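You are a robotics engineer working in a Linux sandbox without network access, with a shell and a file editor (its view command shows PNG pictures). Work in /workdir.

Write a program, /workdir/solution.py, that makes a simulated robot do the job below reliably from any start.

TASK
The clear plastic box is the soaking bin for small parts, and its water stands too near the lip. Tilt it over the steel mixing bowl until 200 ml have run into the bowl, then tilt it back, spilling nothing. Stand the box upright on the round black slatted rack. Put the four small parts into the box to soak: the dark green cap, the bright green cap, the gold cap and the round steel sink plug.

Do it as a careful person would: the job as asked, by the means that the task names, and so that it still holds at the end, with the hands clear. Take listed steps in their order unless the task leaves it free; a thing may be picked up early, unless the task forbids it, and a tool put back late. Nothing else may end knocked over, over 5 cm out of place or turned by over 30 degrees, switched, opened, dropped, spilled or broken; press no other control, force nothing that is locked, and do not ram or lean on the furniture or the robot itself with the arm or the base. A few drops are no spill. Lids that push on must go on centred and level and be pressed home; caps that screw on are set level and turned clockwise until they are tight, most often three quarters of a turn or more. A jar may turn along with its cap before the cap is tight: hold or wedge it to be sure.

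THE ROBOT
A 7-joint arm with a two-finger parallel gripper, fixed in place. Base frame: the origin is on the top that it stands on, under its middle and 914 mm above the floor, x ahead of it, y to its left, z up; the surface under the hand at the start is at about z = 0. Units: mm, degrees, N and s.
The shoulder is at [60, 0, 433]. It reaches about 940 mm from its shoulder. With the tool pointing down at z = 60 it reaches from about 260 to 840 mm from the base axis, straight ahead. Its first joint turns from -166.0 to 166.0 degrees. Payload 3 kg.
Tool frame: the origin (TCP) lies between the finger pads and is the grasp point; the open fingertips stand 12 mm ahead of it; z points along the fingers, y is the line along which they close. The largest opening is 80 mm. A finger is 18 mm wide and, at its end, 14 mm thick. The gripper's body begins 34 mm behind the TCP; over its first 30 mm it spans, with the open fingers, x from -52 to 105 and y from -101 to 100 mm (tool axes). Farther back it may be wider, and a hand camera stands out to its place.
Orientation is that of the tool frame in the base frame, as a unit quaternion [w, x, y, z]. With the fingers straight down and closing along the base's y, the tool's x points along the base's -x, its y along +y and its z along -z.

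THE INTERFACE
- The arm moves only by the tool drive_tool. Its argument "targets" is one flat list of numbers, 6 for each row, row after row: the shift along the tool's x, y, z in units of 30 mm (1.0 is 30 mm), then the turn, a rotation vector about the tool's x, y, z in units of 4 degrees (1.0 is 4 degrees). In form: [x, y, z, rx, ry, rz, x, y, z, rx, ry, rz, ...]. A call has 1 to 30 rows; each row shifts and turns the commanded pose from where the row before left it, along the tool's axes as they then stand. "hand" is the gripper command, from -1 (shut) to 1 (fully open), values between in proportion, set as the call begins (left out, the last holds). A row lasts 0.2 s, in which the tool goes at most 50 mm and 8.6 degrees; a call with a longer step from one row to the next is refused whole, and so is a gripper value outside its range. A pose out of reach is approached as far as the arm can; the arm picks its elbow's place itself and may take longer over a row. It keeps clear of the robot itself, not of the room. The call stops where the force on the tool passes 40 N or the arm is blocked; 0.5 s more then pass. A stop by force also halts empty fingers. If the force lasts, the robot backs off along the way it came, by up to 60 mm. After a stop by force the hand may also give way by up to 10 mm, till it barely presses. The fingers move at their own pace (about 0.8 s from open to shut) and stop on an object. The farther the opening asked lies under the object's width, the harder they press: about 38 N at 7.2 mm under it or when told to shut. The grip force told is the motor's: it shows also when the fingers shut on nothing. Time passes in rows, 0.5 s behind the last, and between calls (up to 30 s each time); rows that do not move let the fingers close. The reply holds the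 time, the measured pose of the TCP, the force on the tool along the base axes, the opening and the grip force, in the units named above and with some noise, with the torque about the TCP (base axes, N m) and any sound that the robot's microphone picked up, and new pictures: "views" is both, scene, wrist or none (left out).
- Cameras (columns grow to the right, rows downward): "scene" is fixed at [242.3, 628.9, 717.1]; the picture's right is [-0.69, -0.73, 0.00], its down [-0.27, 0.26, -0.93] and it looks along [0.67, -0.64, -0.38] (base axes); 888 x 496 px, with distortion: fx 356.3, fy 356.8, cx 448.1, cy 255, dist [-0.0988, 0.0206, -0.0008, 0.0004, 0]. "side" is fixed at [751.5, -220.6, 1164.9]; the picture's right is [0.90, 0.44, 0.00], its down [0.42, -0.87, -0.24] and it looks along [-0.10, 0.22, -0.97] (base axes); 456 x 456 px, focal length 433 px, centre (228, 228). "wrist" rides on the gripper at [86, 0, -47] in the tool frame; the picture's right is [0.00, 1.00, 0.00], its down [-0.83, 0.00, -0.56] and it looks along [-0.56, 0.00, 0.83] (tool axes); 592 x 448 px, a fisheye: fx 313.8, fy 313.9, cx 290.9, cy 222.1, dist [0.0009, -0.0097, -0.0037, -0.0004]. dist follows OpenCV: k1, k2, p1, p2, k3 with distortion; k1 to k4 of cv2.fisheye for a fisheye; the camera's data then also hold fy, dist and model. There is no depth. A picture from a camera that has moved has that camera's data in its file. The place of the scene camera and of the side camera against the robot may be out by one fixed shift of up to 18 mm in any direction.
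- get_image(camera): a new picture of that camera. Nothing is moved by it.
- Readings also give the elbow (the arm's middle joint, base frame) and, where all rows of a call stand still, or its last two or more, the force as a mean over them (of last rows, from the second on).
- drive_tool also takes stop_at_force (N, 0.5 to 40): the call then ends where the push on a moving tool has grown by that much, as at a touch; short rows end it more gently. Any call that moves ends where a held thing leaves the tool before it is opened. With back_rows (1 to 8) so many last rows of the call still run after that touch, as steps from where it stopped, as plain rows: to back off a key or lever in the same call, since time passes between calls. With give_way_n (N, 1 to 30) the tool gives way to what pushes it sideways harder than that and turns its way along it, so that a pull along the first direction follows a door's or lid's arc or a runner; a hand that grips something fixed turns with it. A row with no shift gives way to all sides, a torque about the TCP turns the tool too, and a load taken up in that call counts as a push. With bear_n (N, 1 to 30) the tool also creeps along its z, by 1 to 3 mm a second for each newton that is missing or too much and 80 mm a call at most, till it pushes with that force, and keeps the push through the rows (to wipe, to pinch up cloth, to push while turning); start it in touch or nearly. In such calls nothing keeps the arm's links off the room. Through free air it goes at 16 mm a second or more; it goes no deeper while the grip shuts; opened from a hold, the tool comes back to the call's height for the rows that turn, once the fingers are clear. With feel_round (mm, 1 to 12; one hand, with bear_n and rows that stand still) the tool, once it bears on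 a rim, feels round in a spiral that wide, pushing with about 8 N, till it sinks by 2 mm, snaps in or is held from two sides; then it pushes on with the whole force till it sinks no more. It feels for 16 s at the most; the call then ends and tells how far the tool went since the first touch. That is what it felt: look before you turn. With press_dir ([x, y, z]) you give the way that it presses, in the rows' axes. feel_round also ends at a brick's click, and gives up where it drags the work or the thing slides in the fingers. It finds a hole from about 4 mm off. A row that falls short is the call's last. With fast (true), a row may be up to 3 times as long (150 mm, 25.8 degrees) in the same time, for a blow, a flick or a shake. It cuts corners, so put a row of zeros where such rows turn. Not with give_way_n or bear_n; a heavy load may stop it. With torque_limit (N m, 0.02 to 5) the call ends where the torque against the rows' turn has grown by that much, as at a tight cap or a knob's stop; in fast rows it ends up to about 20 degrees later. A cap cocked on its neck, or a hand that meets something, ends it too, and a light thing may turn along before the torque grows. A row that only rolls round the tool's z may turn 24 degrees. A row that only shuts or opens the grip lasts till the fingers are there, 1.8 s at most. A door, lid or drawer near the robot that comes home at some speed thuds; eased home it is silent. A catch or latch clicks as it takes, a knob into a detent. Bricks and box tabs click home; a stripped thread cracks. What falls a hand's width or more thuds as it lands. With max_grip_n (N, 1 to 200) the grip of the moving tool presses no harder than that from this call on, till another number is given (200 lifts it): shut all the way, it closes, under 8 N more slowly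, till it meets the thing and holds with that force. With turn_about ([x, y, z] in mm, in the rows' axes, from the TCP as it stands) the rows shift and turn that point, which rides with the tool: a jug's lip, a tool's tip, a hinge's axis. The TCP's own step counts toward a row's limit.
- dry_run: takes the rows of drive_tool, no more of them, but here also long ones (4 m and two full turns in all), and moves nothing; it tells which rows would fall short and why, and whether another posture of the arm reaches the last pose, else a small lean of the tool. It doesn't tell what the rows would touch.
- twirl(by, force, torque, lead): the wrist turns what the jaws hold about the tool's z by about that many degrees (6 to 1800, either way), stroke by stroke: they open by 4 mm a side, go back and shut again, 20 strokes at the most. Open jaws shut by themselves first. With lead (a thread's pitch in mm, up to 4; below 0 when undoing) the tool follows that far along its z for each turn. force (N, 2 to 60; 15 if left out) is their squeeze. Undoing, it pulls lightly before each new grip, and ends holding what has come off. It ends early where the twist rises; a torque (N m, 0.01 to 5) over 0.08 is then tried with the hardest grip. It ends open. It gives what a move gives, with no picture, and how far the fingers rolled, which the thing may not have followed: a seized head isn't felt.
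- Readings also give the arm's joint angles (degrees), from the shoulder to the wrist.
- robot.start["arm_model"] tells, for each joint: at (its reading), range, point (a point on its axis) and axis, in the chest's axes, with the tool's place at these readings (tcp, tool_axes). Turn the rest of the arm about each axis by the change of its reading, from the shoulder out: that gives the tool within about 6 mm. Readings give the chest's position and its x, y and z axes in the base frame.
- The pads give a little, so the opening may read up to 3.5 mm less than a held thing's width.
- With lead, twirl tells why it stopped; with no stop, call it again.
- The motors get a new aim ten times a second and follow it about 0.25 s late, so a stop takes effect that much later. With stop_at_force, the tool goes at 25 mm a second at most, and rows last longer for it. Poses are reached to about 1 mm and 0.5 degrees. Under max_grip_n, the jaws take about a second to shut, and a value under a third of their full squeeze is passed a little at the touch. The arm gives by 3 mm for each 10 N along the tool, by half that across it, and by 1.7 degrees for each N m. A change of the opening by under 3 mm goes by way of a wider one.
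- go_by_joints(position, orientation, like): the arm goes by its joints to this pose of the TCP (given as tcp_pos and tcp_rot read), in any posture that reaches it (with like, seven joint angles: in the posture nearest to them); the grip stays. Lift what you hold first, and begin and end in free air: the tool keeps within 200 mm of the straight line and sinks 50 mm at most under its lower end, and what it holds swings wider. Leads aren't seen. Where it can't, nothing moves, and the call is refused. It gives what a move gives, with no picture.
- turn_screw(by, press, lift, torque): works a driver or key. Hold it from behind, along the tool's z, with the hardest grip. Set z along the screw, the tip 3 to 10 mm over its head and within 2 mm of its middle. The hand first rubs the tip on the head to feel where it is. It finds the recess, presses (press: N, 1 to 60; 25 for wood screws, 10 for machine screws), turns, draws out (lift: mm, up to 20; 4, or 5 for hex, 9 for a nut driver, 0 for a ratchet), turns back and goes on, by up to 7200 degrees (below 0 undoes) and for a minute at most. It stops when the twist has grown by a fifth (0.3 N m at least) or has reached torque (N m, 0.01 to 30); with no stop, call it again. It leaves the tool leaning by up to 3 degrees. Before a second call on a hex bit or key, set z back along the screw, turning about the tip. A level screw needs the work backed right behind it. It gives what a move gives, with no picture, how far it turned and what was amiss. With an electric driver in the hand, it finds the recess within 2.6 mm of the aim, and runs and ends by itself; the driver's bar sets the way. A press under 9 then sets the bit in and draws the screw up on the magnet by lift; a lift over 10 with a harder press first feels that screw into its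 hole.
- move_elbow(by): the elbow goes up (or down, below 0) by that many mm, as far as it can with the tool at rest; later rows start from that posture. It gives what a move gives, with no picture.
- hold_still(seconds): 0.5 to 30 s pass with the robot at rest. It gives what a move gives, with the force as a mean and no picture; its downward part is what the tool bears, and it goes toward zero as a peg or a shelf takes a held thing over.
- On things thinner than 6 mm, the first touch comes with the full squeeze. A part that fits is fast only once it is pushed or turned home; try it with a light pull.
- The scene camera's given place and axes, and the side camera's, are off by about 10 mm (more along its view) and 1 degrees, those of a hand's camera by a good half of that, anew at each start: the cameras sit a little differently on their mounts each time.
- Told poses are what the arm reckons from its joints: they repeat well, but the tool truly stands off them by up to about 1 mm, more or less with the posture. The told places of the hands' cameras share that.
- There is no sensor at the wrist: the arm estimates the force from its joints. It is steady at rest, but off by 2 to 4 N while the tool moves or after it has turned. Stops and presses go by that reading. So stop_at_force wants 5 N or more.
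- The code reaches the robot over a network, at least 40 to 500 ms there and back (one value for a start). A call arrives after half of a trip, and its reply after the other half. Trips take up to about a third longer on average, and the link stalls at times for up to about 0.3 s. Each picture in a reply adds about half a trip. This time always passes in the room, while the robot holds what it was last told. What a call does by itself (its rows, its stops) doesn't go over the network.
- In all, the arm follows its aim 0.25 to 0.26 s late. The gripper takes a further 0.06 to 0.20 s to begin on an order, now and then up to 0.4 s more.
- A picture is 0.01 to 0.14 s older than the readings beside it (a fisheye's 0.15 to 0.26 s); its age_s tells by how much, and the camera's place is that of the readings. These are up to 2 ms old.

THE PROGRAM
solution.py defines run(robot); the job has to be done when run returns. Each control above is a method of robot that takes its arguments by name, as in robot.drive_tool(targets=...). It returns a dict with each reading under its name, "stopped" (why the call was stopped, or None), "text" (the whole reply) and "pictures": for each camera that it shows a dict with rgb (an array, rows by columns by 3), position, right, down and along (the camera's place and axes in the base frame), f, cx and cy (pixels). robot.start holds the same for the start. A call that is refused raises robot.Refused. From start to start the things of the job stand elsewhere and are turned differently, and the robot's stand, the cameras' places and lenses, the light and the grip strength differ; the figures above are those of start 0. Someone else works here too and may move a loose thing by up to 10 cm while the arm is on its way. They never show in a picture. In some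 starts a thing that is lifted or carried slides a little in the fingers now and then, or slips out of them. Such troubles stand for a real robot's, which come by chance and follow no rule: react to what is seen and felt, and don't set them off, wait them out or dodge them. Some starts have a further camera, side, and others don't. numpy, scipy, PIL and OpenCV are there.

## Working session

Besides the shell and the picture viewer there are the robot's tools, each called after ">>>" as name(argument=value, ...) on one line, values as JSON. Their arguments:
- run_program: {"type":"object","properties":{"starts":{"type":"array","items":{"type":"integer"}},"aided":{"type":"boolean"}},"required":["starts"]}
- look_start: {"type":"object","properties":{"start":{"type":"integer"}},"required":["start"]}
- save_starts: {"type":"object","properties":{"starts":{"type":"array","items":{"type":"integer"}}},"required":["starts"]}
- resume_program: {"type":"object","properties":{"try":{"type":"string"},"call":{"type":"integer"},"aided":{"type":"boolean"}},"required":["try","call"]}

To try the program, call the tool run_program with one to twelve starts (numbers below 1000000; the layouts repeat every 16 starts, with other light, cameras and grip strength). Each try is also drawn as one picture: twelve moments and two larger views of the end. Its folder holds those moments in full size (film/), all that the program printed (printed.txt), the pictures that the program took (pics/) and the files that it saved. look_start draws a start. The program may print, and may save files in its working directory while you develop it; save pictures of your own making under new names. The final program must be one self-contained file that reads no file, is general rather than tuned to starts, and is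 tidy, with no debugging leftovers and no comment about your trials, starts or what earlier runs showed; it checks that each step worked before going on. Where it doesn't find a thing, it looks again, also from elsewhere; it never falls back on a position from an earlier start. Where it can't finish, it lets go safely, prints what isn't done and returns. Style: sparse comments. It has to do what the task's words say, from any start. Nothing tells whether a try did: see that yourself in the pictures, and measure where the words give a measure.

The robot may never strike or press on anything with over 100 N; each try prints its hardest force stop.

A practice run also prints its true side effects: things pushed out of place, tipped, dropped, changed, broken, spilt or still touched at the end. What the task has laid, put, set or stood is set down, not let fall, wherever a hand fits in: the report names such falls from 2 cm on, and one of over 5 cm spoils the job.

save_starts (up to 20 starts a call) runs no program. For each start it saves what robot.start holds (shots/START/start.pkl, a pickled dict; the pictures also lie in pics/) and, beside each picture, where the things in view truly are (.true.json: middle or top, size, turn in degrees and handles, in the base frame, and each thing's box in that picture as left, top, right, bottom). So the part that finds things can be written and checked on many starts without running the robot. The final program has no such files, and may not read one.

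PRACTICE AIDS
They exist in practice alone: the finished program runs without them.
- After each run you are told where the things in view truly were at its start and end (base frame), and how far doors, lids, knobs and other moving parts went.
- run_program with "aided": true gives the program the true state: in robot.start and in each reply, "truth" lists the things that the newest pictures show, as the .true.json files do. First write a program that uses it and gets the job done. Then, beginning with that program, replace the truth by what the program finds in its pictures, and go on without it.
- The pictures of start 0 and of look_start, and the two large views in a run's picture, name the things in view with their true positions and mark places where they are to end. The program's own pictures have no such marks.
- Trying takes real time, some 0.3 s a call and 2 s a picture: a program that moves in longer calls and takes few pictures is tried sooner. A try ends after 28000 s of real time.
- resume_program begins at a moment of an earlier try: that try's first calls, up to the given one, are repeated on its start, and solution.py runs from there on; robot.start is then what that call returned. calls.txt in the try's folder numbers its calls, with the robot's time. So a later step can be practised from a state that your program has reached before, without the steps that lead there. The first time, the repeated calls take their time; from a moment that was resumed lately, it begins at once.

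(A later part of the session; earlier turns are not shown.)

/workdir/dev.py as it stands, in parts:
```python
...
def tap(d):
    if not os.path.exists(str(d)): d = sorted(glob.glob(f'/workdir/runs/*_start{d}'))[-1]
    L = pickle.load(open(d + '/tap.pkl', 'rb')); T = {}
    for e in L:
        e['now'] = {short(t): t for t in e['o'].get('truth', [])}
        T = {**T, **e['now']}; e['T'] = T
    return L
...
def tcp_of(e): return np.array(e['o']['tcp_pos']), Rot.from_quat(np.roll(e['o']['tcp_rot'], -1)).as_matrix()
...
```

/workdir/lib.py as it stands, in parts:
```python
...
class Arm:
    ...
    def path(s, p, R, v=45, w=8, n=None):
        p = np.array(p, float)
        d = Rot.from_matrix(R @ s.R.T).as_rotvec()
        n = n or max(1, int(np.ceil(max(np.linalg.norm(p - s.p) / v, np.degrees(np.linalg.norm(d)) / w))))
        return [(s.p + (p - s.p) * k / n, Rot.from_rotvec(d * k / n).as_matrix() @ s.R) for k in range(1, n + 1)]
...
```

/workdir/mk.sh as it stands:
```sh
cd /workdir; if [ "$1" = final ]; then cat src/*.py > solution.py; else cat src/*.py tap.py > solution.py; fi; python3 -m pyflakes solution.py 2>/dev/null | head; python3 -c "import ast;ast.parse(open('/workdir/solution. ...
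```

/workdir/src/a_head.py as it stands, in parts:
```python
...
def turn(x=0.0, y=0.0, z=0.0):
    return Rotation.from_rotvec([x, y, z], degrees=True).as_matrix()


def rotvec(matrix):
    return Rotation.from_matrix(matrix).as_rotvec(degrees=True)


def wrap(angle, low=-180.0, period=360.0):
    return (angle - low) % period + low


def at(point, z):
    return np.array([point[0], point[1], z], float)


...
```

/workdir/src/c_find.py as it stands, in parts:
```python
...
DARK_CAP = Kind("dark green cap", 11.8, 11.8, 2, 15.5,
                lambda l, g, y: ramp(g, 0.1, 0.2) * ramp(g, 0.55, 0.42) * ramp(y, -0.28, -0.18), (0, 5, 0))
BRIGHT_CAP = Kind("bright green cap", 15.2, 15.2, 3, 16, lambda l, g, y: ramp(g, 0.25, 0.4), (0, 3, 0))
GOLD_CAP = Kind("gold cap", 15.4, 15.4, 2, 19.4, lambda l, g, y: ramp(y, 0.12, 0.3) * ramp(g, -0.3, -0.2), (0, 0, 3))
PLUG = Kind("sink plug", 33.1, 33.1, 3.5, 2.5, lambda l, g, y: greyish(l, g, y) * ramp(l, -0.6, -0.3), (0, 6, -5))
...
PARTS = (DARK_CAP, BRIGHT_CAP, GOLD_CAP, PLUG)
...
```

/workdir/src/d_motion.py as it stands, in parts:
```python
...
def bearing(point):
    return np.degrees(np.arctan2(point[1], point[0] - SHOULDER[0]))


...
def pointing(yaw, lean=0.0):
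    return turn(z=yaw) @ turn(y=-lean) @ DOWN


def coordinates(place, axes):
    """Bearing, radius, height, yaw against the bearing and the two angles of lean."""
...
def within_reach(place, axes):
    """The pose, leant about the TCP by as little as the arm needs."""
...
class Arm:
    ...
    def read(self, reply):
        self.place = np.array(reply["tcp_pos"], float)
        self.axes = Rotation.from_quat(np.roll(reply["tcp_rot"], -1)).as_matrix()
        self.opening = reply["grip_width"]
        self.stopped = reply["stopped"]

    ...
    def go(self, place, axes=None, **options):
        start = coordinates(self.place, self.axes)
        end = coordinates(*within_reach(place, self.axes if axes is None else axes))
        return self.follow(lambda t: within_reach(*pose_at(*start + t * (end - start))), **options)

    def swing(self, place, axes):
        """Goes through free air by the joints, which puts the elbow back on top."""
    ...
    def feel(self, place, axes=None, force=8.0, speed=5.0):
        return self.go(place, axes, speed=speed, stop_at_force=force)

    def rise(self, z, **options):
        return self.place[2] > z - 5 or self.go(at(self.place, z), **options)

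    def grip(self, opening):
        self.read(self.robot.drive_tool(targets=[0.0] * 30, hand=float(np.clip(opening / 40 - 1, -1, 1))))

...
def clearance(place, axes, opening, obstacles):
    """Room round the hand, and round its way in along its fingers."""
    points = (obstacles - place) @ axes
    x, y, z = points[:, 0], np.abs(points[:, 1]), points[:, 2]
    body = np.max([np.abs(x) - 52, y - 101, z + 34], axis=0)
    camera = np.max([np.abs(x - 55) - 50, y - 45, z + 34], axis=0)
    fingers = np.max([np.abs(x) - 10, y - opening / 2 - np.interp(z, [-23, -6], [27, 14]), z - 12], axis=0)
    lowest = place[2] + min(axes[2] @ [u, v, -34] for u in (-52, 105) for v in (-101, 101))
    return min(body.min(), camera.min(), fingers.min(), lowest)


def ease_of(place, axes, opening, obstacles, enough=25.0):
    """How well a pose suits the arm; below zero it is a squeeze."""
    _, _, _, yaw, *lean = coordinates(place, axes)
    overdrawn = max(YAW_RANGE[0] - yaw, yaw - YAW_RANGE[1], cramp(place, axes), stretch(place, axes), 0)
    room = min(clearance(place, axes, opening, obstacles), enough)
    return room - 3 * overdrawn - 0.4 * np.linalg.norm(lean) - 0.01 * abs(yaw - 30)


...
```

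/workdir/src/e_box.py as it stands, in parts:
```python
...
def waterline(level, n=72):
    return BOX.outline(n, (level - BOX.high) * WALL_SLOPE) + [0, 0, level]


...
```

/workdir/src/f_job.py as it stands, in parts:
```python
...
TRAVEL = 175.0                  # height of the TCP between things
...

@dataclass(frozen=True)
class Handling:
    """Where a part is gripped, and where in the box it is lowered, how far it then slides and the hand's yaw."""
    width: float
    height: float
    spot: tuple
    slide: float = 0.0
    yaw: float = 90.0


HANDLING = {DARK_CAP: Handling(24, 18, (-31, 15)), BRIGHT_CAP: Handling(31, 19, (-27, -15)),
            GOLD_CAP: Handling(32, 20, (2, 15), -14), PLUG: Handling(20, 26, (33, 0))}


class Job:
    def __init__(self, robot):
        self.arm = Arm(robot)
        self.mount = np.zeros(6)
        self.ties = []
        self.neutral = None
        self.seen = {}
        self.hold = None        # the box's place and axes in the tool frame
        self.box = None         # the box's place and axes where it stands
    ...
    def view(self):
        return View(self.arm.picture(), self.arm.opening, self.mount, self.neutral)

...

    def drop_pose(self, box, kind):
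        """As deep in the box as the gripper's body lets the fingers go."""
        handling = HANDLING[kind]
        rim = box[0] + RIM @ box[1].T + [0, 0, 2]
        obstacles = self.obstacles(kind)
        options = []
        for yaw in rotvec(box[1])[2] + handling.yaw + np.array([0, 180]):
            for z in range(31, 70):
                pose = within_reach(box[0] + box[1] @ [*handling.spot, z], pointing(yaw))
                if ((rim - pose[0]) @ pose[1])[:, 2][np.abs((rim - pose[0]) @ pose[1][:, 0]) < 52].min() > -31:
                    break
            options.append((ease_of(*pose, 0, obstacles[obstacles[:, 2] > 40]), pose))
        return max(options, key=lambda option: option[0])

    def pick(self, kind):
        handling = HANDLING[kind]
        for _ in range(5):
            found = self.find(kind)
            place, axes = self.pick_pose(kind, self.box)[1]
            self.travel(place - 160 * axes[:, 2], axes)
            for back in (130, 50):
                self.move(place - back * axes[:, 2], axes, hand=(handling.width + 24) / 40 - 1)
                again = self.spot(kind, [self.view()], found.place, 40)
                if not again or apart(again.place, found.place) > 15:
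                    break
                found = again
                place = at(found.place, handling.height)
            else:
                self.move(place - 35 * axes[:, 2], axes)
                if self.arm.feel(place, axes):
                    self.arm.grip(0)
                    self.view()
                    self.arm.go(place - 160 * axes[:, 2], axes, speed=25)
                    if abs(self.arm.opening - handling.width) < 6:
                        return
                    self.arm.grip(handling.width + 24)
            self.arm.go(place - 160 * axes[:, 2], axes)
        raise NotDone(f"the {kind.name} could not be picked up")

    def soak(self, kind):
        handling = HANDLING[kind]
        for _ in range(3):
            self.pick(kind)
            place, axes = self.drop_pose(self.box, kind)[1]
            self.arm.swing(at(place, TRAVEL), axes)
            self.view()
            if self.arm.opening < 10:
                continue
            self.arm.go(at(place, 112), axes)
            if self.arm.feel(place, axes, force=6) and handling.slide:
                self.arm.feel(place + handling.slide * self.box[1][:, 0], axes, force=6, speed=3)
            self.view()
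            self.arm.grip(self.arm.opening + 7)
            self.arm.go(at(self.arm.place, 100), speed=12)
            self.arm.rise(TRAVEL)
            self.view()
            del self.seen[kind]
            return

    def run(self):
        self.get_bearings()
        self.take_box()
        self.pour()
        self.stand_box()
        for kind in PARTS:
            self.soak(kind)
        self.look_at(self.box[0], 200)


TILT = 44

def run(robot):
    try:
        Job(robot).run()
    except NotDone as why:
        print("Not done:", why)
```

```bash
cd /workdir && cat tap.py dev.py ana.py
```

```text
# development tap
import inspect, pickle, time, traceback
LOG = []
class Tap:
    def __init__(s, robot):
        s.r = robot; s.start = robot.start; s.Refused = robot.Refused; s.n = 0; s.job = None
        s.note('start', {}, robot.start)
    def note(s, name, kw, o):
        tag = [f.function for f in inspect.stack(0)][2:]
        tag = '/'.join(t for t in tag[:tag.index('run') if 'run' in tag else 0][::-1] if t not in ('call', 'picture', 'follow', 'view'))
        d = {k: v for k, v in o.items() if k != 'pictures'}
        if 'wrist' in (o.get('pictures') or {}):
            p = dict(o['pictures']['wrist']); p['png'] = cv2.imencode('.png', p.pop('rgb'))[1].tobytes(); d['wrist'] = p
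        j = s.job
        st = {} if j is None else dict(mount=j.mount.copy(), neutral=j.neutral, hold=j.hold, box=j.box, seen={k.name: (v.place, v.yaw, v.score) for k, v in j.seen.items()})
        LOG.append(dict(n=s.n, name=name, tag=tag, kw={k: (v if k != 'targets' else len(v) // 6) for k, v in kw.items()}, o=d, state=st, cpu=time.process_time()))
    def __getattr__(s, name):
        def call(**kw):
            o = getattr(s.r, name)(**kw); s.n += 1; s.note(name, kw, o); return o
        return call
_init = Job.__init__
def _tapped(self, robot):
    _init(self, robot); robot.job = self
Job.__init__ = _tapped
_run = run
def run(robot):
    try:
        _run(Tap(robot))
    except Exception:
        traceback.print_exc(); print(traceback.format_exc()[-900:])
    finally:
        pickle.dump(LOG, open('tap.pkl', 'wb'))
import os; os.environ["OMP_NUM_THREADS"]="1"; os.environ["OPENBLAS_NUM_THREADS"]="1"
import glob, pickle, os, sys, time
import numpy as np
for f in sorted(glob.glob('/workdir/src/*.py')):
    exec(compile(open(f).read(), f, 'exec'))
def load(d):
    log = pickle.load(open(d + '/log.pkl', 'rb'))
    mount = np.zeros(6)
    if os.path.exists(d + '/mount.npy'): mount[:] = np.load(d + '/mount.npy')
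    V = {}; T = {}
    for tag, o in log:
        V.setdefault(tag, []).append(View(o['pictures']['wrist'], o['grip_width'], mount))
        for t in o.get('truth', []):
            n = t['name']
            if n == 'lid': n = 'gold' if t['size'][2] > 19 else 'bright'
            n = {'food box': 'box', 'steel mixing bowl': 'bowl', 'trivet': 'rack', 'green bottle cap': 'dark'}.get(n, n)
            T[n] = t
    return V, T, mount
DIRS = sorted(glob.glob('/workdir/runs/00[56]_start*'), key=lambda d: int(d.split('start')[1]))
def u8(a): return np.clip(a, 0, 255).astype(np.uint8)
def tile(ims, cols, out, rgb=True):
    ims = [u8(i if i.ndim == 3 else np.dstack([i] * 3)) for i in ims]
    h = max(i.shape[0] for i in ims); w = max(i.shape[1] for i in ims)
    M = np.zeros(((len(ims) + cols - 1) // cols * h, cols * w, 3), np.uint8)
    for k, i in enumerate(ims): M[k // cols * h:k // cols * h + i.shape[0], k % cols * w:k % cols * w + i.shape[1]] = i
    cv2.imwrite(out, M[:, :, ::-1])
KINDS = dict(dark=DARK_CAP, bright=BRIGHT_CAP, gold=GOLD_CAP, plug=PLUG, rack=RACK, bowl=BOWL, box=BOX)
np.set_printoptions(precision=2, suppress=True, linewidth=200)
import json
def pic(f, mount, opening=3, neutral=None):
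    p = json.load(open(f[:-4] + '.json')); p['rgb'] = cv2.imread(f)[:, :, ::-1].copy()
    return View(p, opening, mount, neutral)
def toolpose(v):
    R = v.told_axes @ CAMERA_AXES.T
    return v.told_place - R @ CAMERA_PLACE, R
def draw(im, px, col=(255, 0, 0), s=1):
    for u, w in px: cv2.circle(im, (int((u + .5) * s * 16 - 8), int((w + .5) * s * 16 - 8)), 14, col, -1, cv2.LINE_AA, 4)

from scipy.spatial.transform import Rotation as Rot
def short(t):
    n = t['name']
    if n == 'lid': n = 'gold' if max(t['size']) > 32.5 else 'bright'
    return {'food box': 'box', 'steel mixing bowl': 'bowl', 'trivet': 'rack', 'green bottle cap': 'dark'}.get(n, n)
def tap(d):
    if not os.path.exists(str(d)): d = sorted(glob.glob(f'/workdir/runs/*_start{d}'))[-1]
    L = pickle.load(open(d + '/tap.pkl', 'rb')); T = {}
    for e in L:
        e['now'] = {short(t): t for t in e['o'].get('truth', [])}
        T = {**T, **e['now']}; e['T'] = T
    return L
def rgb_of(e): return cv2.imdecode(np.frombuffer(e['o']['wrist']['png'], np.uint8), 1)
def view_of(e, L=None):
    st = (L[-1] if L else e)['state']
    return View(dict(e['o']['wrist'], rgb=rgb_of(e)), e['o']['grip_width'], st.get('mount', np.zeros(6)), st.get('neutral'))
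def tcp_of(e): return np.array(e['o']['tcp_pos']), Rot.from_quat(np.roll(e['o']['tcp_rot'], -1)).as_matrix()
def show(L, a=0, b=999, thing=None):
    for e in L[a:b]:
        o = e['o']
        if 'tcp_pos' not in o: print(e['n'], e['name'], o); continue
        c = coordinates(*tcp_of(e)); t = e['now'].get(thing)
        print(e['n'], '%.0f' % o['time'], e['tag'], {k[:4]: v if isinstance(v, str) else round(v, 2) for k, v in e['kw'].items()}, o['tcp_pos'], c[3:].round(), 'w', o['grip_width'], 'F', o['wrist_force'][2], o['stopped'] or '', (t['centre'], t['yaw'], t['tilt'], t['foot_top_z']) if t else '')
def sheet(L, ns, cols=3, scale=1, out='/workdir/v/m.png'):
    ims = []
    for n in ns:
        im = cv2.resize(rgb_of(L[n]), None, fx=scale, fy=scale, interpolation=cv2.INTER_AREA); cv2.putText(im, str(n), (2, 14), 0, .5, (255, 255, 0)); ims.append(im)
    tile(ims, cols, out)
from dev import *
PN=('dark','bright','gold','plug')
def inbox(T,k):
    b=T['box']; return (np.array(T[k]['centre'])-at(b['centre'],18))
def ana(d,verbose=True):
    L=tap(d); print('==',str(d)[-14:],'calls',len(L))
    prev={}; held=None; rel=None
    for i,e in enumerate(L):
        o=e['o']
        if 'tcp_pos' not in o: continue
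        p,R=tcp_of(e); msgs=[]
        if o['stopped']: msgs.append('STOP z=%.0f '%p[2]+o['stopped'][:60])
        for l in o['text'].split('\n'):
            if any(w in l for w in ('short by','sound','microphone','heard','thud')): msgs.append(l[:110])
        for k,t in e['now'].items():
            if k not in PN+('box','rack','bowl'): continue
            c=np.array(t['centre']); r=(c-p)@R
            if k in prev:
                c0,r0,t0,g0,n0=prev[k]
                dw=np.linalg.norm(c-c0); dr=np.linalg.norm(r-r0)
                grip=o['gripper_force']>10 and np.linalg.norm(r)<60
                if dw>2.5 and (dr>2.2 or not grip): msgs.append('%s %s %s->%s tilt %s%s'%(k,'SLID %s'%(r-r0).round() if grip and g0 else 'moved',c0.astype(int).tolist(),c.astype(int).tolist(),t['tilt'],'' if n0==e['n']-1 else ' since %d'%n0))
            prev[k]=(c,r,t,o['gripper_force']>10 and np.linalg.norm(r)<60,e['n'])
        msgs=[m for m in msgs if verbose or not(e['tag'].endswith('soak/grip'))]
        if msgs: print(' ',e['n'],e['tag'][-20:],'; '.join(msgs))
    T=L[-1]['T']; st=L[-1]['state']
    if st['box'] is not None:
        B=st['box'][1]; y=rotvec(B)[2]; ty=y+wrap(T['box']['yaw']-y,-90,180); B=turn(z=ty)
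        print('  end: box-rack',(np.array(T['box']['centre'])-T['rack']['centre'])[:2],'belief err',(st['box'][0]-at(T['box']['centre'],18)).round(),round(y-ty),[(k,(inbox(T,k)@B).round().astype(int).tolist(),T[k]['tilt'],int(T[k]['foot_top_z'][0]-18)) for k in PN])
if __name__=='__main__':
    for d in sys.argv[2:]: ana(d,sys.argv[1]=='v')
```

```bash
cd /workdir && python3 - <<'E'
import re
p='src/f_job.py'; s=open(p).read()
a=s.index('@dataclass(frozen=True)\nclass Handling'); b=s.index('class Job')
s=s[:a]+'''@dataclass(frozen=True)
class Handling:
    """A part's width and height where it is gripped, its spot in the box and the hand's yaw against the box."""
    width: float
    height: float
    spot: tuple
    yaw: float = 90.0


HANDLING = {DARK_CAP: Handling(24, 20, (-51, 2), 0), BRIGHT_CAP: Handling(31, 21, (-26, -17)),
            GOLD_CAP: Handling(32, 22, (-16, 17)), PLUG: Handling(20, 26, (33, 0))}


'''+s[b:]
a=s.index('    def drop_pose'); b=s.index('    def pick(self')
s=s[:a]+'''    def drop_pose(self, box, kind, below=None):
        """As deep in the box as the opened hand fits. `below` is the part's middle in the tool frame."""
        handling = HANDLING[kind]
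        below = np.array([0, 0, handling.height - kind.high / 2]) if below is None else below
        rim = box[0] + np.vstack([RIM, waterline(RIM_HEIGHT, 144) * [1, 0.97, 1]]) @ box[1].T + [0, 0, 2]
        obstacles = self.obstacles(kind)
        options = []
        for yaw in rotvec(box[1])[2] + handling.yaw + np.array([0, 180]):
            spot = box[0] + box[1] @ [*handling.spot, 0]
            axes = within_reach(spot + [0, 0, 45], pointing(yaw))[1]
            for z in range(33, 75):
                place = at(spot - axes @ below, spot[2] + z)
                if clearance(place, axes, handling.width + 5, rim) > 1.5:
                    break
            ease = ease_of(place, axes, 0, obstacles[obstacles[:, 2] > 40]) - 0.5 * (z - 45)
            options.append((ease, (place, axes)))
        return max(options, key=lambda option: option[0])

'''+s[b:]
s=s.replace('''                    if abs(self.arm.opening - handling.width) < 6:
                        return
''','''                    if abs(self.arm.opening - handling.width) < 6:
                        return [0, 0, kind.high / 2 - handling.height] @ axes
''')
a=s.index('    def soak(self'); b=s.index('    def run(self')
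s=s[:a]+'''    def soak(self, kind):
        for _ in range(3):
            below = self.pick(kind)
            place, axes = self.drop_pose(self.box, kind, below)[1]
            aside = HANDLING[kind].spot[1] * self.box[1][:, 1] * 0.4
            self.arm.swing(at(place - aside, TRAVEL), axes)
            self.view()
            if self.arm.opening < 10:
                continue
            self.arm.go(at(place - aside, 118), axes)
            self.arm.feel(place, axes, force=6)
            self.view()
            self.arm.grip(self.arm.opening + 5)
            self.arm.go(at(self.arm.place, 100), speed=12)
            self.arm.rise(TRAVEL)
            self.view()
            del self.seen[kind]
            return

'''+s[b:]
s=s.replace('TILT = 44','TILT = 42')
open(p,'w').write(s)
p='src/d_motion.py'; s=open(p).read()
s=s.replace('np.interp(z, [-23, -6], [27, 14])','np.interp(z, [-22, -4], [26, 15])').replace('np.abs(x) - 10, y - opening','np.abs(x) - 9, y - opening')
open(p,'w').write(s)
E
cat > t.py <<'E'
from dev import *
class R: start=dict(tcp_pos=[400,0,300],tcp_rot=[0,0,1,0],grip_width=80,stopped=None)
J=Job(R)
for pos in ((500,100),(225,120),(60,270),(800,300)):
  for yaw in (0,45,90):
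    box=(at(pos,18),turn(z=bearing(pos)+yaw))
    t=time.time();print(pos,yaw,[(round(e),round(p[2]-18),coordinates(p,a)[3:].round().astype(int).tolist()) for e,(p,a) in (J.drop_pose(box,k) for k in PARTS)],round(time.time()-t,2))
E
python3 t.py
```

```text
(500, 100) 0 [(19, 56, [0, 0, 0]), (25, 44, [92, 0, 0]), (30, 33, [88, 0, 0]), (30, 33, [90, 0, 0])] 0.03
(500, 100) 45 [(19, 56, [50, 0, 0]), (25, 44, [-41, 0, 0]), (30, 33, [-45, 0, 0]), (30, 33, [-48, 0, 0])] 0.02
(500, 100) 90 [(19, 56, [96, 0, 0]), (25, 44, [3, 0, 0]), (31, 33, [2, 0, 0]), (31, 33, [-4, 0, 0])] 0.02
(225, 120) 0 [(-21, 57, [-1, 0, 27]), (-15, 66, [95, 0, 21]), (-4, 58, [85, 0, 18]), (-4, 43, [90, 0, 2])] 0.06
(225, 120) 45 [(-18, 66, [57, 0, 23]), (16, 48, [144, 0, 15]), (-15, 64, [-45, 0, 21]), (7, 47, [129, 0, 6])] 0.05
(225, 120) 90 [(4, 64, [104, 0, 13]), (2, 51, [7, 0, 8]), (-3, 48, [5, 0, 19]), (-7, 47, [-9, 0, 13])] 0.04
(60, 270) 0 [(-2, 53, [-1, 0, 9]), (24, 44, [-86, 0, 0]), (30, 33, [-94, 0, 0]), (30, 33, [90, 0, 0])] 0.02
(60, 270) 45 [(-4, 53, [53, 0, 3]), (-6, 44, [-38, 0, 0]), (8, 33, [-45, 0, 0]), (30, 33, [-50, 0, 0])] 0.02
(60, 270) 90 [(0, 56, [101, 0, 0]), (24, 44, [5, 0, 0]), (12, 33, [4, 0, 0]), (31, 33, [-7, 0, 0])] 0.02
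(800, 300) 0 [(19, 56, [0, 0, 0]), (25, 44, [91, 0, 0]), (22, 33, [89, 0, 0]), (9, 62, [90, 0, -18])] 0.02
(800, 300) 45 [(19, 56, [48, 0, 0]), (23, 45, [-43, 0, -4]), (30, 33, [-45, 0, 0]), (15, 53, [-47, 0, -14])] 0.02
(800, 300) 90 [(11, 67, [94, 0, -5]), (22, 41, [2, 0, -12]), (22, 33, [1, 0, 0]), (27, 34, [-2, 0, -6])] 0.02
```

```bash
cd /workdir && sed -i 's/for z in range(33, 75):/for z in range(35, 75):/; s/(-51, 2), 0)/(-50, 3), 0)/' src/f_job.py && sh mk.sh
```

```text
(no output)
```

>>> run_program(starts=[144,145,146,147,148,149,150,151,152,153,154,155], aided=true)

```text
start 144: the program ran to its end; ended at 328 s after 139 calls; force stops 0; side effects: none; picture: runs/012_start144/film.png
truly, at the start (base frame, mm): food box middle [666.0, -204.0, 30.0], turned 171.0 degrees; steel mixing bowl middle [967.0, -53.0, 63.0], turned -94.0 degrees; trivet middle [360.0, -136.0, 9.0], turned 15.0 degrees; green bottle cap middle [720.0, 0.0, 8.0], turned -180.0 degrees; plug middle [614.0, -22.0, 14.0], turned 32.0 degrees; lid middle [500.0, 10.0, 10.0], turned -180.0 degrees; lid middle [400.0, 20.0, 9.0], turned -180.0 degrees
truly, at the end (base frame, mm): food box middle [361.0, -135.0, 48.0], turned -160.0 degrees; steel mixing bowl middle [967.0, -53.0, 63.0], turned -94.0 degrees; trivet middle [360.0, -136.0, 9.0], turned 15.0 degrees; green bottle cap middle [316.0, -131.0, 30.0], turned -163.0 degrees; plug middle [394.0, -123.0, 39.0], turned -65.0 degrees; lid middle [344.0, -123.0, 32.0], turned -161.0 degrees; lid middle [343.0, -158.0, 31.0], turned -178.0 degrees; white enamel bowl middle [125.0, -265.0, 39.0], turned -180.0 degrees

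start 145: the program ran to its end; ended at 333 s after 148 calls; force stops 0; side effects: none; picture: runs/012_start145/film.png
truly, at the start (base frame, mm): food box middle [488.0, 259.0, 30.0], turned -49.0 degrees; steel mixing bowl middle [735.0, 576.0, 63.0], turned -128.0 degrees; trivet middle [341.0, 119.0, 9.0], turned -145.0 degrees; green bottle cap middle [474.0, 474.0, 8.0], turned -135.0 degrees; plug middle [544.0, 422.0, 14.0], turned -153.0 degrees; lid middle [311.0, 325.0, 10.0], turned -135.0 degrees; lid middle [233.0, 262.0, 9.0], turned -135.0 degrees
truly, at the end (base frame, mm): food box middle [338.0, 119.0, 48.0], turned -142.0 degrees; steel mixing bowl middle [735.0, 576.0, 63.0], turned -128.0 degrees; trivet middle [341.0, 119.0, 9.0], turned -145.0 degrees; green bottle cap middle [292.0, 91.0, 30.0], turned 156.0 degrees; plug middle [544.0, 422.0, 14.0], turned -153.0 degrees; lid middle [320.0, 123.0, 32.0], turned -75.0 degrees; lid middle [329.0, 90.0, 31.0], turned 132.0 degrees; black pot lid middle [1010.0, 367.0, 167.0], turned -111.0 degrees
Not done: the sink plug was not found

start 146: the program ran to its end; ended at 381 s after 167 calls; force stops 0; side effects: none; picture: runs/012_start146/film.png
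truly, at the start (base frame, mm): food box middle [537.0, 324.0, 30.0], turned 20.0 degrees; steel mixing bowl middle [665.0, 644.0, 63.0], turned -14.0 degrees; trivet middle [320.0, 160.0, 9.0], turned 39.0 degrees; green bottle cap middle [509.0, 509.0, 8.0], turned -135.0 degrees; plug middle [304.0, 453.0, 14.0], turned 46.0 degrees; lid middle [346.0, 361.0, 10.0], turned -135.0 degrees; lid middle [269.0, 297.0, 9.0], turned -135.0 degrees
truly, at the end (base frame, mm): food box middle [319.0, 160.0, 48.0], turned 47.0 degrees; steel mixing bowl middle [665.0, 644.0, 63.0], turned -14.0 degrees; trivet middle [320.0, 160.0, 9.0], turned 39.0 degrees; green bottle cap middle [281.0, 125.0, 30.0], turned -133.0 degrees; plug middle [342.0, 186.0, 39.0], turned 101.0 degrees; lid middle [296.0, 161.0, 32.0], turned 59.0 degrees; lid middle [313.0, 132.0, 31.0], turned 53.0 degrees; white enamel bowl middle [276.0, -99.0, 39.0], turned -135.0 degrees

start 147: the program ran to its end; ended at 334 s after 157 calls; force stops 0; side effects: none; picture: runs/012_start147/film.png
truly, at the start (base frame, mm): food box middle [551.0, 289.0, 30.0], turned 25.0 degrees; steel mixing bowl middle [639.0, 624.0, 63.0], turned 45.0 degrees; trivet middle [347.0, 149.0, 9.0], turned 37.0 degrees; green bottle cap middle [509.0, 509.0, 8.0], turned -135.0 degrees; plug middle [357.0, 466.0, 14.0], turned 78.0 degrees; lid middle [346.0, 361.0, 10.0], turned -135.0 degrees; lid middle [269.0, 297.0, 9.0], turned -135.0 degrees
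truly, at the end (base frame, mm): food box middle [352.0, 157.0, 48.0], turned 57.0 degrees; steel mixing bowl middle [639.0, 624.0, 63.0], turned 45.0 degrees; trivet middle [347.0, 149.0, 9.0], turned 37.0 degrees; green bottle cap middle [317.0, 112.0, 30.0], turned -130.0 degrees; plug middle [365.0, 178.0, 40.0], turned 145.0 degrees; lid middle [324.0, 140.0, 32.0], turned -55.0 degrees; lid middle [346.0, 116.0, 31.0], turned -156.0 degrees; white enamel bowl middle [276.0, -99.0, 39.0], turned -135.0 degrees; peeled shrimp middle [444.0, -244.0, 13.0]; peeled shrimp middle [406.0, -256.0, 19.0]

start 148: the program ran to its end; ended at 343 s after 153 calls; force stops 0; side effects: spilled 6 ml or g; something was spilt; picture: runs/012_start148/film.png
truly, at the start (base frame, mm): food box middle [607.0, -184.0, 30.0], turned -98.0 degrees; steel mixing bowl middle [878.0, -116.0, 63.0], turned -89.0 degrees; trivet middle [356.0, -157.0, 9.0], turned -89.0 degrees; green bottle cap middle [620.0, 0.0, 8.0], turned 180.0 degrees; plug middle [362.0, 101.0, 14.0], turned -12.0 degrees; lid middle [400.0, 10.0, 10.0], turned 180.0 degrees; lid middle [300.0, 20.0, 9.0], turned 180.0 degrees; kataifi pastry strip middle [420.0, -592.0, 126.0]; kataifi pastry strip middle [421.0, -589.0, 114.0]; kataifi pastry strip middle [466.0, -593.0, 128.0]; kataifi pastry strip middle [462.0, -601.0, 117.0]; kataifi pastry strip middle [510.0, -602.0, 126.0]; kataifi pastry strip middle [509.0, -602.0, 114.0]; clear plastic bag middle [463.0, -599.0, 88.0]; kataifi pastry bundle middle [465.0, -595.0, 74.0]; butcher block board middle [440.0, -515.0, 19.0], turned 180.0 degrees
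truly, at the end (base frame, mm): food box middle [371.0, -153.0, 48.0], turned -165.0 degrees; steel mixing bowl middle [878.0, -116.0, 63.0], turned -89.0 degrees; trivet middle [356.0, -157.0, 9.0], turned -89.0 degrees; green bottle cap middle [316.0, -166.0, 30.0], turned 163.0 degrees; plug middle [390.0, -148.0, 37.0], turned -142.0 degrees; lid middle [337.0, -146.0, 32.0], turned -175.0 degrees; lid middle [340.0, -180.0, 31.0], turned 79.0 degrees; white enamel bowl middle [25.0, -265.0, 39.0], turned 180.0 degrees; butcher block board middle [440.0, -515.0, 19.0], turned 180.0 degrees; kataifi pastry strip middle [420.0, -592.0, 126.0]; kataifi pastry strip middle [421.0, -589.0, 114.0]

start 149: the program ran to its end; ended at 298 s after 139 calls; force stops 0; side effects: none; picture: runs/012_start149/film.png
truly, at the start (base frame, mm): food box middle [731.0, -173.0, 30.0], turned 92.0 degrees; steel mixing bowl middle [972.0, -28.0, 63.0], turned -30.0 degrees; trivet middle [413.0, -112.0, 9.0], turned 180.0 degrees; green bottle cap middle [770.0, 0.0, 8.0], turned 180.0 degrees; plug middle [514.0, 95.0, 14.0], turned -33.0 degrees; lid middle [550.0, 10.0, 10.0], turned 180.0 degrees; lid middle [450.0, 20.0, 9.0], turned 180.0 degrees
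truly, at the end (base frame, mm): food box middle [411.0, -113.0, 48.0], turned -2.0 degrees; steel mixing bowl middle [972.0, -28.0, 63.0], turned -30.0 degrees; trivet middle [413.0, -112.0, 9.0], turned 180.0 degrees; green bottle cap middle [355.0, -111.0, 30.0], turned 131.0 degrees; plug middle [444.0, -115.0, 36.0], turned 11.0 degrees; lid middle [388.0, -96.0, 32.0], turned -45.0 degrees; lid middle [383.0, -128.0, 31.0], turned -9.0 degrees; white enamel bowl middle [175.0, -265.0, 39.0], turned 180.0 degrees

start 150: the program ran to its end; ended at 342 s after 148 calls; force stops 0; side effects: none; picture: runs/012_start150/film.png
truly, at the start (base frame, mm): food box middle [630.0, -128.0, 30.0], turned -48.0 degrees; steel mixing bowl middle [884.0, -95.0, 63.0], turned -5.0 degrees; trivet middle [310.0, -170.0, 9.0], turned 88.0 degrees; green bottle cap middle [620.0, 0.0, 8.0], turned 180.0 degrees; plug middle [484.0, 77.0, 14.0], turned 27.0 degrees; lid middle [400.0, 10.0, 10.0], turned 180.0 degrees; lid middle [300.0, 20.0, 9.0], turned 180.0 degrees; kataifi pastry strip middle [420.0, -592.0, 126.0]; kataifi pastry strip middle [466.0, -593.0, 128.0]; kataifi pastry strip middle [421.0, -589.0, 114.0]; kataifi pastry strip middle [462.0, -601.0, 117.0]; kataifi pastry strip middle [510.0, -602.0, 126.0]; kataifi pastry strip middle [509.0, -602.0, 114.0]
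truly, at the end (base frame, mm): food box middle [305.0, -170.0, 48.0], turned 175.0 degrees; steel mixing bowl middle [884.0, -95.0, 63.0], turned -5.0 degrees; trivet middle [310.0, -170.0, 9.0], turned 88.0 degrees; green bottle cap middle [255.0, -165.0, 30.0], turned 145.0 degrees; plug middle [484.0, 77.0, 14.0], turned 27.0 degrees; lid middle [295.0, -153.0, 32.0], turned -125.0 degrees; lid middle [280.0, -186.0, 31.0], turned 80.0 degrees; black pot lid middle [924.0, -455.0, 167.0], turned -156.0 degrees; black pot middle [924.0, -455.0, 69.0], turned -145.0 degrees
Not done: the sink plug was not found

start 151: the program ran to its end; ended at 422 s after 170 calls; force stops 0; side effects: none; picture: runs/012_start151/film.png
truly, at the start (base frame, mm): food box middle [742.0, -203.0, 30.0], turned -180.0 degrees; steel mixing bowl middle [970.0, -100.0, 63.0], turned 180.0 degrees; trivet middle [266.0, -52.0, 9.0], turned -13.0 degrees; green bottle cap middle [770.0, 0.0, 8.0], turned 180.0 degrees; plug middle [606.0, 91.0, 14.0], turned -80.0 degrees; lid middle [550.0, 10.0, 10.0], turned 180.0 degrees; lid middle [450.0, 20.0, 9.0], turned 180.0 degrees
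truly, at the end (base frame, mm): food box middle [281.0, -54.0, 48.0], turned 75.0 degrees; steel mixing bowl middle [970.0, -100.0, 63.0], turned 180.0 degrees; trivet middle [266.0, -52.0, 9.0], turned -13.0 degrees; green bottle cap middle [290.0, 2.0, 30.0], turned -83.0 degrees; plug middle [273.0, -87.0, 39.0], turned 48.0 degrees; lid middle [299.0, -43.0, 39.0], turned 130.0 degrees; lid middle [273.0, -20.0, 31.0], turned 172.0 degrees; white enamel bowl middle [175.0, -265.0, 39.0], turned 180.0 degrees

start 152: the program ran to its end; ended at 307 s after 139 calls; force stops 0; side effects: none; picture: runs/012_start152/film.png
truly, at the start (base frame, mm): food box middle [655.0, -189.0, 30.0], turned 158.0 degrees; steel mixing bowl middle [936.0, -73.0, 63.0], turned -80.0 degrees; trivet middle [422.0, -126.0, 9.0], turned -96.0 degrees; green bottle cap middle [720.0, 0.0, 8.0], turned -180.0 degrees; plug middle [708.0, 94.0, 14.0], turned -149.0 degrees; lid middle [500.0, 10.0, 10.0], turned -180.0 degrees; lid middle [400.0, 20.0, 9.0], turned -180.0 degrees
truly, at the end (base frame, mm): food box middle [422.0, -124.0, 48.0], turned -169.0 degrees; steel mixing bowl middle [936.0, -73.0, 63.0], turned -80.0 degrees; trivet middle [422.0, -126.0, 9.0], turned -96.0 degrees; green bottle cap middle [370.0, -131.0, 30.0], turned -170.0 degrees; plug middle [454.0, -118.0, 40.0], turned -82.0 degrees; lid middle [402.0, -111.0, 32.0], turned 10.0 degrees; lid middle [394.0, -146.0, 31.0], turned 175.0 degrees; white enamel bowl middle [125.0, -265.0, 39.0], turned -180.0 degrees

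start 153: the program ran to its end; ended at 320 s after 140 calls; force stops 0; side effects: none; picture: runs/012_start153/film.png
truly, at the start (base frame, mm): food box middle [573.0, -130.0, 30.0], turned -9.0 degrees; steel mixing bowl middle [947.0, 4.0, 63.0], turned 154.0 degrees; trivet middle [266.0, -29.0, 9.0], turned 178.0 degrees; green bottle cap middle [720.0, 0.0, 8.0], turned -180.0 degrees; plug middle [700.0, 96.0, 14.0], turned -171.0 degrees; lid middle [500.0, 10.0, 10.0], turned -180.0 degrees; lid middle [400.0, 20.0, 9.0], turned -180.0 degrees
truly, at the end (base frame, mm): food box middle [282.0, -32.0, 48.0], turned -83.0 degrees; steel mixing bowl middle [947.0, 4.0, 63.0], turned 154.0 degrees; trivet middle [266.0, -29.0, 9.0], turned 178.0 degrees; green bottle cap middle [269.0, 17.0, 30.0], turned -108.0 degrees; plug middle [286.0, -65.0, 40.0], turned -172.0 degrees; lid middle [295.0, -15.0, 32.0], turned 156.0 degrees; lid middle [263.0, -20.0, 31.0], turned 9.0 degrees; white enamel bowl middle [125.0, -265.0, 39.0], turned -180.0 degrees

start 154: the program ran to its end; ended at 304 s after 140 calls; force stops 0; side effects: none; picture: runs/012_start154/film.png
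truly, at the start (base frame, mm): food box middle [498.0, 315.0, 30.0], turned -137.0 degrees; steel mixing bowl middle [638.0, 617.0, 63.0], turned -47.0 degrees; trivet middle [308.0, 126.0, 9.0], turned -53.0 degrees; green bottle cap middle [474.0, 474.0, 8.0], turned -135.0 degrees; plug middle [305.0, 444.0, 14.0], turned -121.0 degrees; lid middle [311.0, 325.0, 10.0], turned -135.0 degrees; lid middle [233.0, 262.0, 9.0], turned -135.0 degrees
truly, at the end (base frame, mm): food box middle [307.0, 125.0, 48.0], turned 177.0 degrees; steel mixing bowl middle [638.0, 617.0, 63.0], turned -47.0 degrees; trivet middle [308.0, 126.0, 9.0], turned -53.0 degrees; green bottle cap middle [254.0, 123.0, 30.0], turned 174.0 degrees; plug middle [342.0, 124.0, 40.0], turned -126.0 degrees; lid middle [294.0, 143.0, 32.0], turned -132.0 degrees; lid middle [284.0, 112.0, 31.0], turned 60.0 degrees; white enamel bowl middle [240.0, -134.0, 39.0], turned -135.0 degrees; butcher block board middle [711.0, -18.0, 19.0], turned -135.0 degrees

start 155: the program ran to its end; ended at 288 s after 139 calls; force stops 0; side effects: none; picture: runs/012_start155/film.png
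truly, at the start (base frame, mm): food box middle [609.0, 374.0, 30.0], turned -36.0 degrees; steel mixing bowl middle [702.0, 626.0, 63.0], turned -125.0 degrees; trivet middle [409.0, 193.0, 9.0], turned -29.0 degrees; green bottle cap middle [509.0, 509.0, 8.0], turned -135.0 degrees; plug middle [377.0, 458.0, 14.0], turned -111.0 degrees; lid middle [346.0, 361.0, 10.0], turned -135.0 degrees; lid middle [269.0, 297.0, 9.0], turned -135.0 degrees
truly, at the end (base frame, mm): food box middle [417.0, 192.0, 48.0], turned 172.0 degrees; steel mixing bowl middle [702.0, 626.0, 63.0], turned -125.0 degrees; trivet middle [409.0, 193.0, 9.0], turned -29.0 degrees; green bottle cap middle [365.0, 205.0, 30.0], turned 168.0 degrees; plug middle [443.0, 188.0, 36.0], turned -115.0 degrees; lid middle [394.0, 211.0, 32.0], turned 49.0 degrees; lid middle [380.0, 179.0, 31.0], turned -34.0 degrees; white enamel bowl middle [276.0, -99.0, 39.0], turned -135.0 degrees; butcher block board middle [746.0, 18.0, 19.0], turned -135.0 degrees
```

```bash
cd /workdir && python3 ana.py q runs/012_start* 2>&1 | cut -c1-260
```

```text
== s/012_start144 calls 140
  49 stand_box/feel/go STOP z=65 stopped in row 9: the force on the tool changed by as much a
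  end: box-rack [1. 1.] belief err [-1. -1.  1.] 1 [('dark', [-41, 19, 12], 0, 4), ('bright', [-25, -15, 13], 0, 4), ('gold', [-12, 17, 14], 0, 4), ('plug', [35, 0, 21], 6, 4)]
== s/012_start145 calls 149
  49 stand_box/feel/go STOP z=65 stopped in row 9: the force on the tool changed by as much a
  end: box-rack [-3.  0.] belief err [2. 0. 0.] 0 [('dark', [-53, 6, 12], 0, 4), ('bright', [-25, -17, 13], 0, 4), ('gold', [-12, 14, 14], 0, 4), ('plug', [349, 112, -4], 0, -18)]
== s/012_start146 calls 168
  49 stand_box/feel/go STOP z=64 stopped in row 9: the force on the tool changed by as much a
  128 soak/pick/go STOP z=121 stopped in row 7: the held thing left the tool; the commande
  142 soak/pick/go STOP z=169 stopped in row 10: the held thing left the tool; the command
  end: box-rack [-1.  0.] belief err [-1. -0. -0.] 0 [('dark', [-52, 4, 12], 0, 4), ('bright', [-25, -15, 13], 0, 4), ('gold', [-15, 18, 14], 0, 4), ('plug', [35, 1, 21], 6, 3)]
== s/012_start147 calls 158
  49 stand_box/feel/go STOP z=64 stopped in row 10: the force on the tool changed by as much 
  end: box-rack [5. 8.] belief err [-4. -8. -0.] 1 [('dark', [-57, 5, 12], 0, 4), ('bright', [-38, -17, 13], 0, 4), ('gold', [-30, 14, 14], 0, 4), ('plug', [25, 1, 22], 8, 4)]
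== s/012_start148 calls 154
  49 stand_box/feel/go STOP z=65 stopped in row 9: the force on the tool changed by as much a
  128 soak/pick/go STOP z=136 stopped in row 8: the held thing left the tool; the commande
  end: box-rack [15.  4.] belief err [-13.  -4.   0.] 2 [('dark', [-56, 2, 12], 0, 4), ('bright', [-37, -18, 13], 0, 4), ('gold', [-31, 16, 14], 0, 4), ('plug', [20, 0, 19], 3, 4)]
== s/012_start149 calls 140
  49 stand_box/feel/go STOP z=64 stopped in row 11: the force on the tool changed by as much 
  81 soak/pick plug moved [514, 95, 14]->[592, 57, 14] tilt 0
  108 soak/swing gold SLID [-0.  2. -0.] [550, 10, 170]->[397, -101, 163] tilt 0
  132 soak/feel/go dark moved [355, -112, 30]->[358, -112, 30] tilt 0; bright moved [381, -127, 31]->[384, -127, 31] tilt 0
  135 soak/go dark moved [358, -113, 31]->[355, -111, 30] tilt 0; bright moved [385, -130, 31]->[383, -128, 31] tilt 0
  end: box-rack [-2. -1.] belief err [ 2.  1. -0.] -1 [('dark', [-56, 0, 12], 0, 4), ('bright', [-27, -16, 13], 0, 4), ('gold', [-24, 16, 14], 0, 4), ('plug', [33, -1, 18], 0, 4)]
== s/012_start150 calls 149
  49 stand_box/feel/go STOP z=65 stopped in row 8: the force on the tool changed by as much a
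  end: box-rack [-5.  0.] belief err [5. 0. 1.] 1 [('dark', [-50, 1, 12], 0, 4), ('bright', [-24, -18, 13], 0, 4), ('gold', [-11, 16, 14], 0, 4), ('plug', [157, 262, -4], 0, -18)]
== s/012_start151 calls 171
  56 stand_box/feel/go STOP z=65 stopped in row 10: the force on the tool changed by as much 
  97 soak/feel/go STOP z=61 stopped in row 15: the force on the tool changed by as much 
  118 soak/feel/go STOP z=61 stopped in row 15: the force on the tool changed by as much 
  end: box-rack [15. -2.] belief err [-1. -1.  0.] 1 [('dark', [-56, -6, 12], 0, 4), ('bright', [-31, -17, 13], 0, 4), ('gold', [-15, 15, 21], 35, 2), ('plug', [34, 1, 21], 3, 5)]
== s/012_start152 calls 140
  49 stand_box/feel/go STOP z=65 stopped in row 8: the force on the tool changed by as much a
  end: box-rack [0. 2.] belief err [-1. -1.  1.] 0 [('dark', [-52, 3, 12], 0, 4), ('bright', [-32, -16, 13], 0, 4), ('gold', [-17, 17, 14], 0, 4), ('plug', [33, 0, 22], 0, 9)]
== s/012_start153 calls 141
  50 stand_box/feel/go STOP z=65 stopped in row 8: the force on the tool changed by as much a
  end: box-rack [16. -3.] belief err [-1.  0.  0.] 0 [('dark', [-50, -7, 12], 0, 4), ('bright', [-14, -17, 13], 0, 4), ('gold', [-15, 15, 14], 0, 4), ('plug', [33, 0, 22], 2, 7)]
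== s/012_start154 calls 141
  24 take_box/grip box moved [498, 315, 30]->[491, 316, 30] tilt 0
  50 stand_box/feel/go STOP z=64 stopped in row 9: the force on the tool changed by as much a
  end: box-rack [-1. -1.] belief err [ 0.  0. -0.] 0 [('dark', [-53, -5, 12], 0, 4), ('bright', [-22, -14, 13], 0, 4), ('gold', [-14, 17, 14], 0, 4), ('plug', [35, 1, 22], 2, 7)]
== s/012_start155 calls 140
  49 stand_box/feel/go STOP z=64 stopped in row 9: the force on the tool changed by as much a
  135 soak/go dark moved [365, 207, 33]->[365, 205, 30] tilt 0; plug moved [440, 188, 37]->[443, 188, 36] tilt 0
  end: box-rack [ 8. -1.] belief err [-8.  2. -0.] 7 [('dark', [-53, 6, 12], 0, 4), ('bright', [-35, -18, 13], 0, 4), ('gold', [-25, 16, 14], 0, 4), ('plug', [26, 0, 18], 0, 4)]
```

```bash
cd /workdir && cat > t.py <<'E'
from dev import *
for s in sys.argv[1:]:
    L=tap(s); print('==',s)
    for e in L:
        if 'wrist' in e['o'] and 'box' in e['now'] and ('take_box' in e['tag'] or 'pour' in e['tag'] or 'stand' in e['tag']):
            p,R=tcp_of(e); t=e['now']['box']; b=e['state']['seen'].get('box')
            print(e['n'],e['tag'][-16:],p.round(),'rel',((np.array(t['centre'])-p)@R).round(1),'yaw',round(wrap(t['yaw']-rotvec(R@PINCH[1].T)[2],-90,180),1),'tilt',t['tilt'],'w',e['o']['grip_width'], 'err' if p[2]>80 and e['n']<27 else '', (b[0][:2]-t['centre'][:2]).round(1) if e['n']<26 else '')
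E
python3 t.py 148 147 155 | cut -c1-150; python3 - <<'E'
import sys; sys.path.insert(0,'/workdir')
from dev import *
L=tap(148); print(L[22]['now']['box'])
E
```

```text
== 148
19 take_box [ 570. -178.  149.] rel [  0.2 -27.4 121.9] yaw 0.4 tilt 0 w 36.4 err [ 1.6 -0.2]
21 take_box [ 570. -179.   85.] rel [ -0.3 -32.7  58. ] yaw 0.4 tilt 0 w 36.4 err [ 1.7 -0.3]
23 take_box [ 570. -179.   47.] rel [ -0.1 -35.9  19.8] yaw 0.4 tilt 0 w 36.4  [ 1.7 -0.3]
25 take_box [ 570. -179.   47.] rel [ -0.8 -36.   19.8] yaw -0.3 tilt 0 w 2.9  [ 1.7 -0.3]
27 take_box [ 569. -178.  196.] rel [ -0.8 -36.   19.9] yaw -0.3 tilt 0 w 2.9  
29 ur/view_past_box [859. -10. 187.] rel [  0.1 -36.7  20. ] yaw -0.3 tilt 0 w 2.9  
32 pour [859. -10. 203.] rel [ -0.1 -36.4  20.3] yaw 0.4 tilt 15 w 2.9  
35 pour [857. -15. 218.] rel [ -0.2 -37.1  18.9] yaw 1.9 tilt 32 w 2.9  
38 pour [855. -22. 223.] rel [ -0.3 -37.1  19.4] yaw 3.4 tilt 42 w 2.9  
41 pour [859. -10. 186.] rel [  0.1 -36.7  20.2] yaw -0.3 tilt 1 w 2.9  
43 ox/view_past_box [ 456. -208.  198.] rel [ -0.2 -36.4  20.2] yaw -0.2 tilt 0 w 2.9  
45 ox/view_past_box [ 347. -120.  144.] rel [ -0.1 -36.6  19.6] yaw -0.3 tilt 0 w 2.9  
47 ox/view_past_box [ 347. -119.   94.] rel [ -0.6 -37.3  19.6] yaw -0.4 tilt 0 w 2.9  
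53 stand_box [ 346. -120.  175.] rel [ -3.7 -30.  129.1] yaw -0.1 tilt 0 w 25.9  
== 147
19 take_box [534. 326. 150.] rel [  0.  -29.7 123.6] yaw -0.4 tilt 0 w 35.9 err [-0.3  0.8]
21 take_box [534. 325.  85.] rel [  0.1 -34.6  58.2] yaw -0.4 tilt 0 w 35.9 err [-0.1  0.3]
23 take_box [534. 325.  47.] rel [ -0.1 -38.3  20.1] yaw -0.4 tilt 0 w 35.9  [-0.1  0.3]
25 take_box [534. 325.  47.] rel [ -0.6 -37.4  19.9] yaw -0.4 tilt 0 w 2.9  [-0.1 -0.7]
27 take_box [534. 325. 196.] rel [ -0.8 -36.7  20. ] yaw -0.4 tilt 0 w 2.9  
29 ur/view_past_box [534. 657. 186.] rel [ -0.2 -36.8  19.9] yaw -0.2 tilt 0 w 2.9  
32 pour [533. 658. 203.] rel [ -0.3 -37.   19.9] yaw 0.5 tilt 15 w 2.9  
35 pour [535. 653. 218.] rel [  0.3 -37.1  19.4] yaw 3.6 tilt 32 w 2.7  
38 pour [540. 648. 223.] rel [  0.6 -36.2  19.5] yaw 6.5 tilt 42 w 2.7  
41 pour [533. 657. 186.] rel [  0.2 -36.8  19.9] yaw 0.0 tilt 0 w 2.7  
43 ox/view_past_box [445. 201. 197.] rel [ -0.4 -37.4  19.6] yaw 0.4 tilt 0 w 2.7  
45 ox/view_past_box [314. 170. 145.] rel [ -0.1 -37.5  18.8] yaw 0.4 tilt 0 w 2.7  
47 ox/view_past_box [313. 170.  94.] rel [  0.2 -37.6  19.6] yaw -0.0 tilt 0 w 2.7  
53 stand_box [315. 170. 174.] rel [ -3.9 -28.9 128.5] yaw -0.3 tilt 0 w 25.8  
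== 155
19 take_box [585. 342. 150.] rel [  0.  -29.6 122.9] yaw -0.1 tilt 0 w 35.7 err [-0.6  0.8]
21 take_box [584. 343.  85.] rel [  1.4 -35.1  57.9] yaw -0.1 tilt 0 w 35.7 err [-1.   0.7]
23 take_box [585. 343.  46.] rel [  1.5 -38.   19.7] yaw -0.1 tilt 0 w 35.7  [-1.   0.7]
25 take_box [585. 343.  47.] rel [  1.2 -36.4  19.8] yaw -0.1 tilt 0 w 3.1  [0.  1.7]
27 take_box [584. 343. 196.] rel [  0.9 -36.6  19.2] yaw -0.1 tilt 0 w 3.1  
29 ur/view_past_box [566. 635. 188.] rel [  0.8 -37.3  19.3] yaw -0.2 tilt 0 w 3.1  
32 pour [565. 635. 203.] rel [  1.1 -36.9  19.6] yaw 0.5 tilt 15 w 3.1  
35 pour [568. 630. 217.] rel [  1.3 -38.   18.9] yaw 4.2 tilt 32 w 3.1  
38 pour [571. 624. 222.] rel [  1.3 -37.1  19.1] yaw 6.6 tilt 42 w 2.7  
41 pour [565. 634. 186.] rel [  1.5 -37.3  19.5] yaw 0.3 tilt 0 w 2.7  
43 ox/view_past_box [505. 248. 198.] rel [  1.1 -36.7  19.6] yaw 0.2 tilt 0 w 2.7  
45 ox/view_past_box [410. 234. 145.] rel [  0.  -37.4  19.6] yaw -0.3 tilt 0 w 2.7  
47 ox/view_past_box [410. 234.  94.] rel [  0.8 -37.   19.7] yaw 0.1 tilt 0 w 2.7  
53 stand_box [409. 233. 175.] rel [  0.5 -26.8 129.9] yaw -0.1 tilt 0 w 25.8  
{'name': 'food box', 'centre': [607.0, -184.0, 30.0], 'size': [162.0, 90.0, 61.0], 'yaw': -98.0, 'tilt': 0, 'foot_top_z': [0.0, 61.0]}
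```

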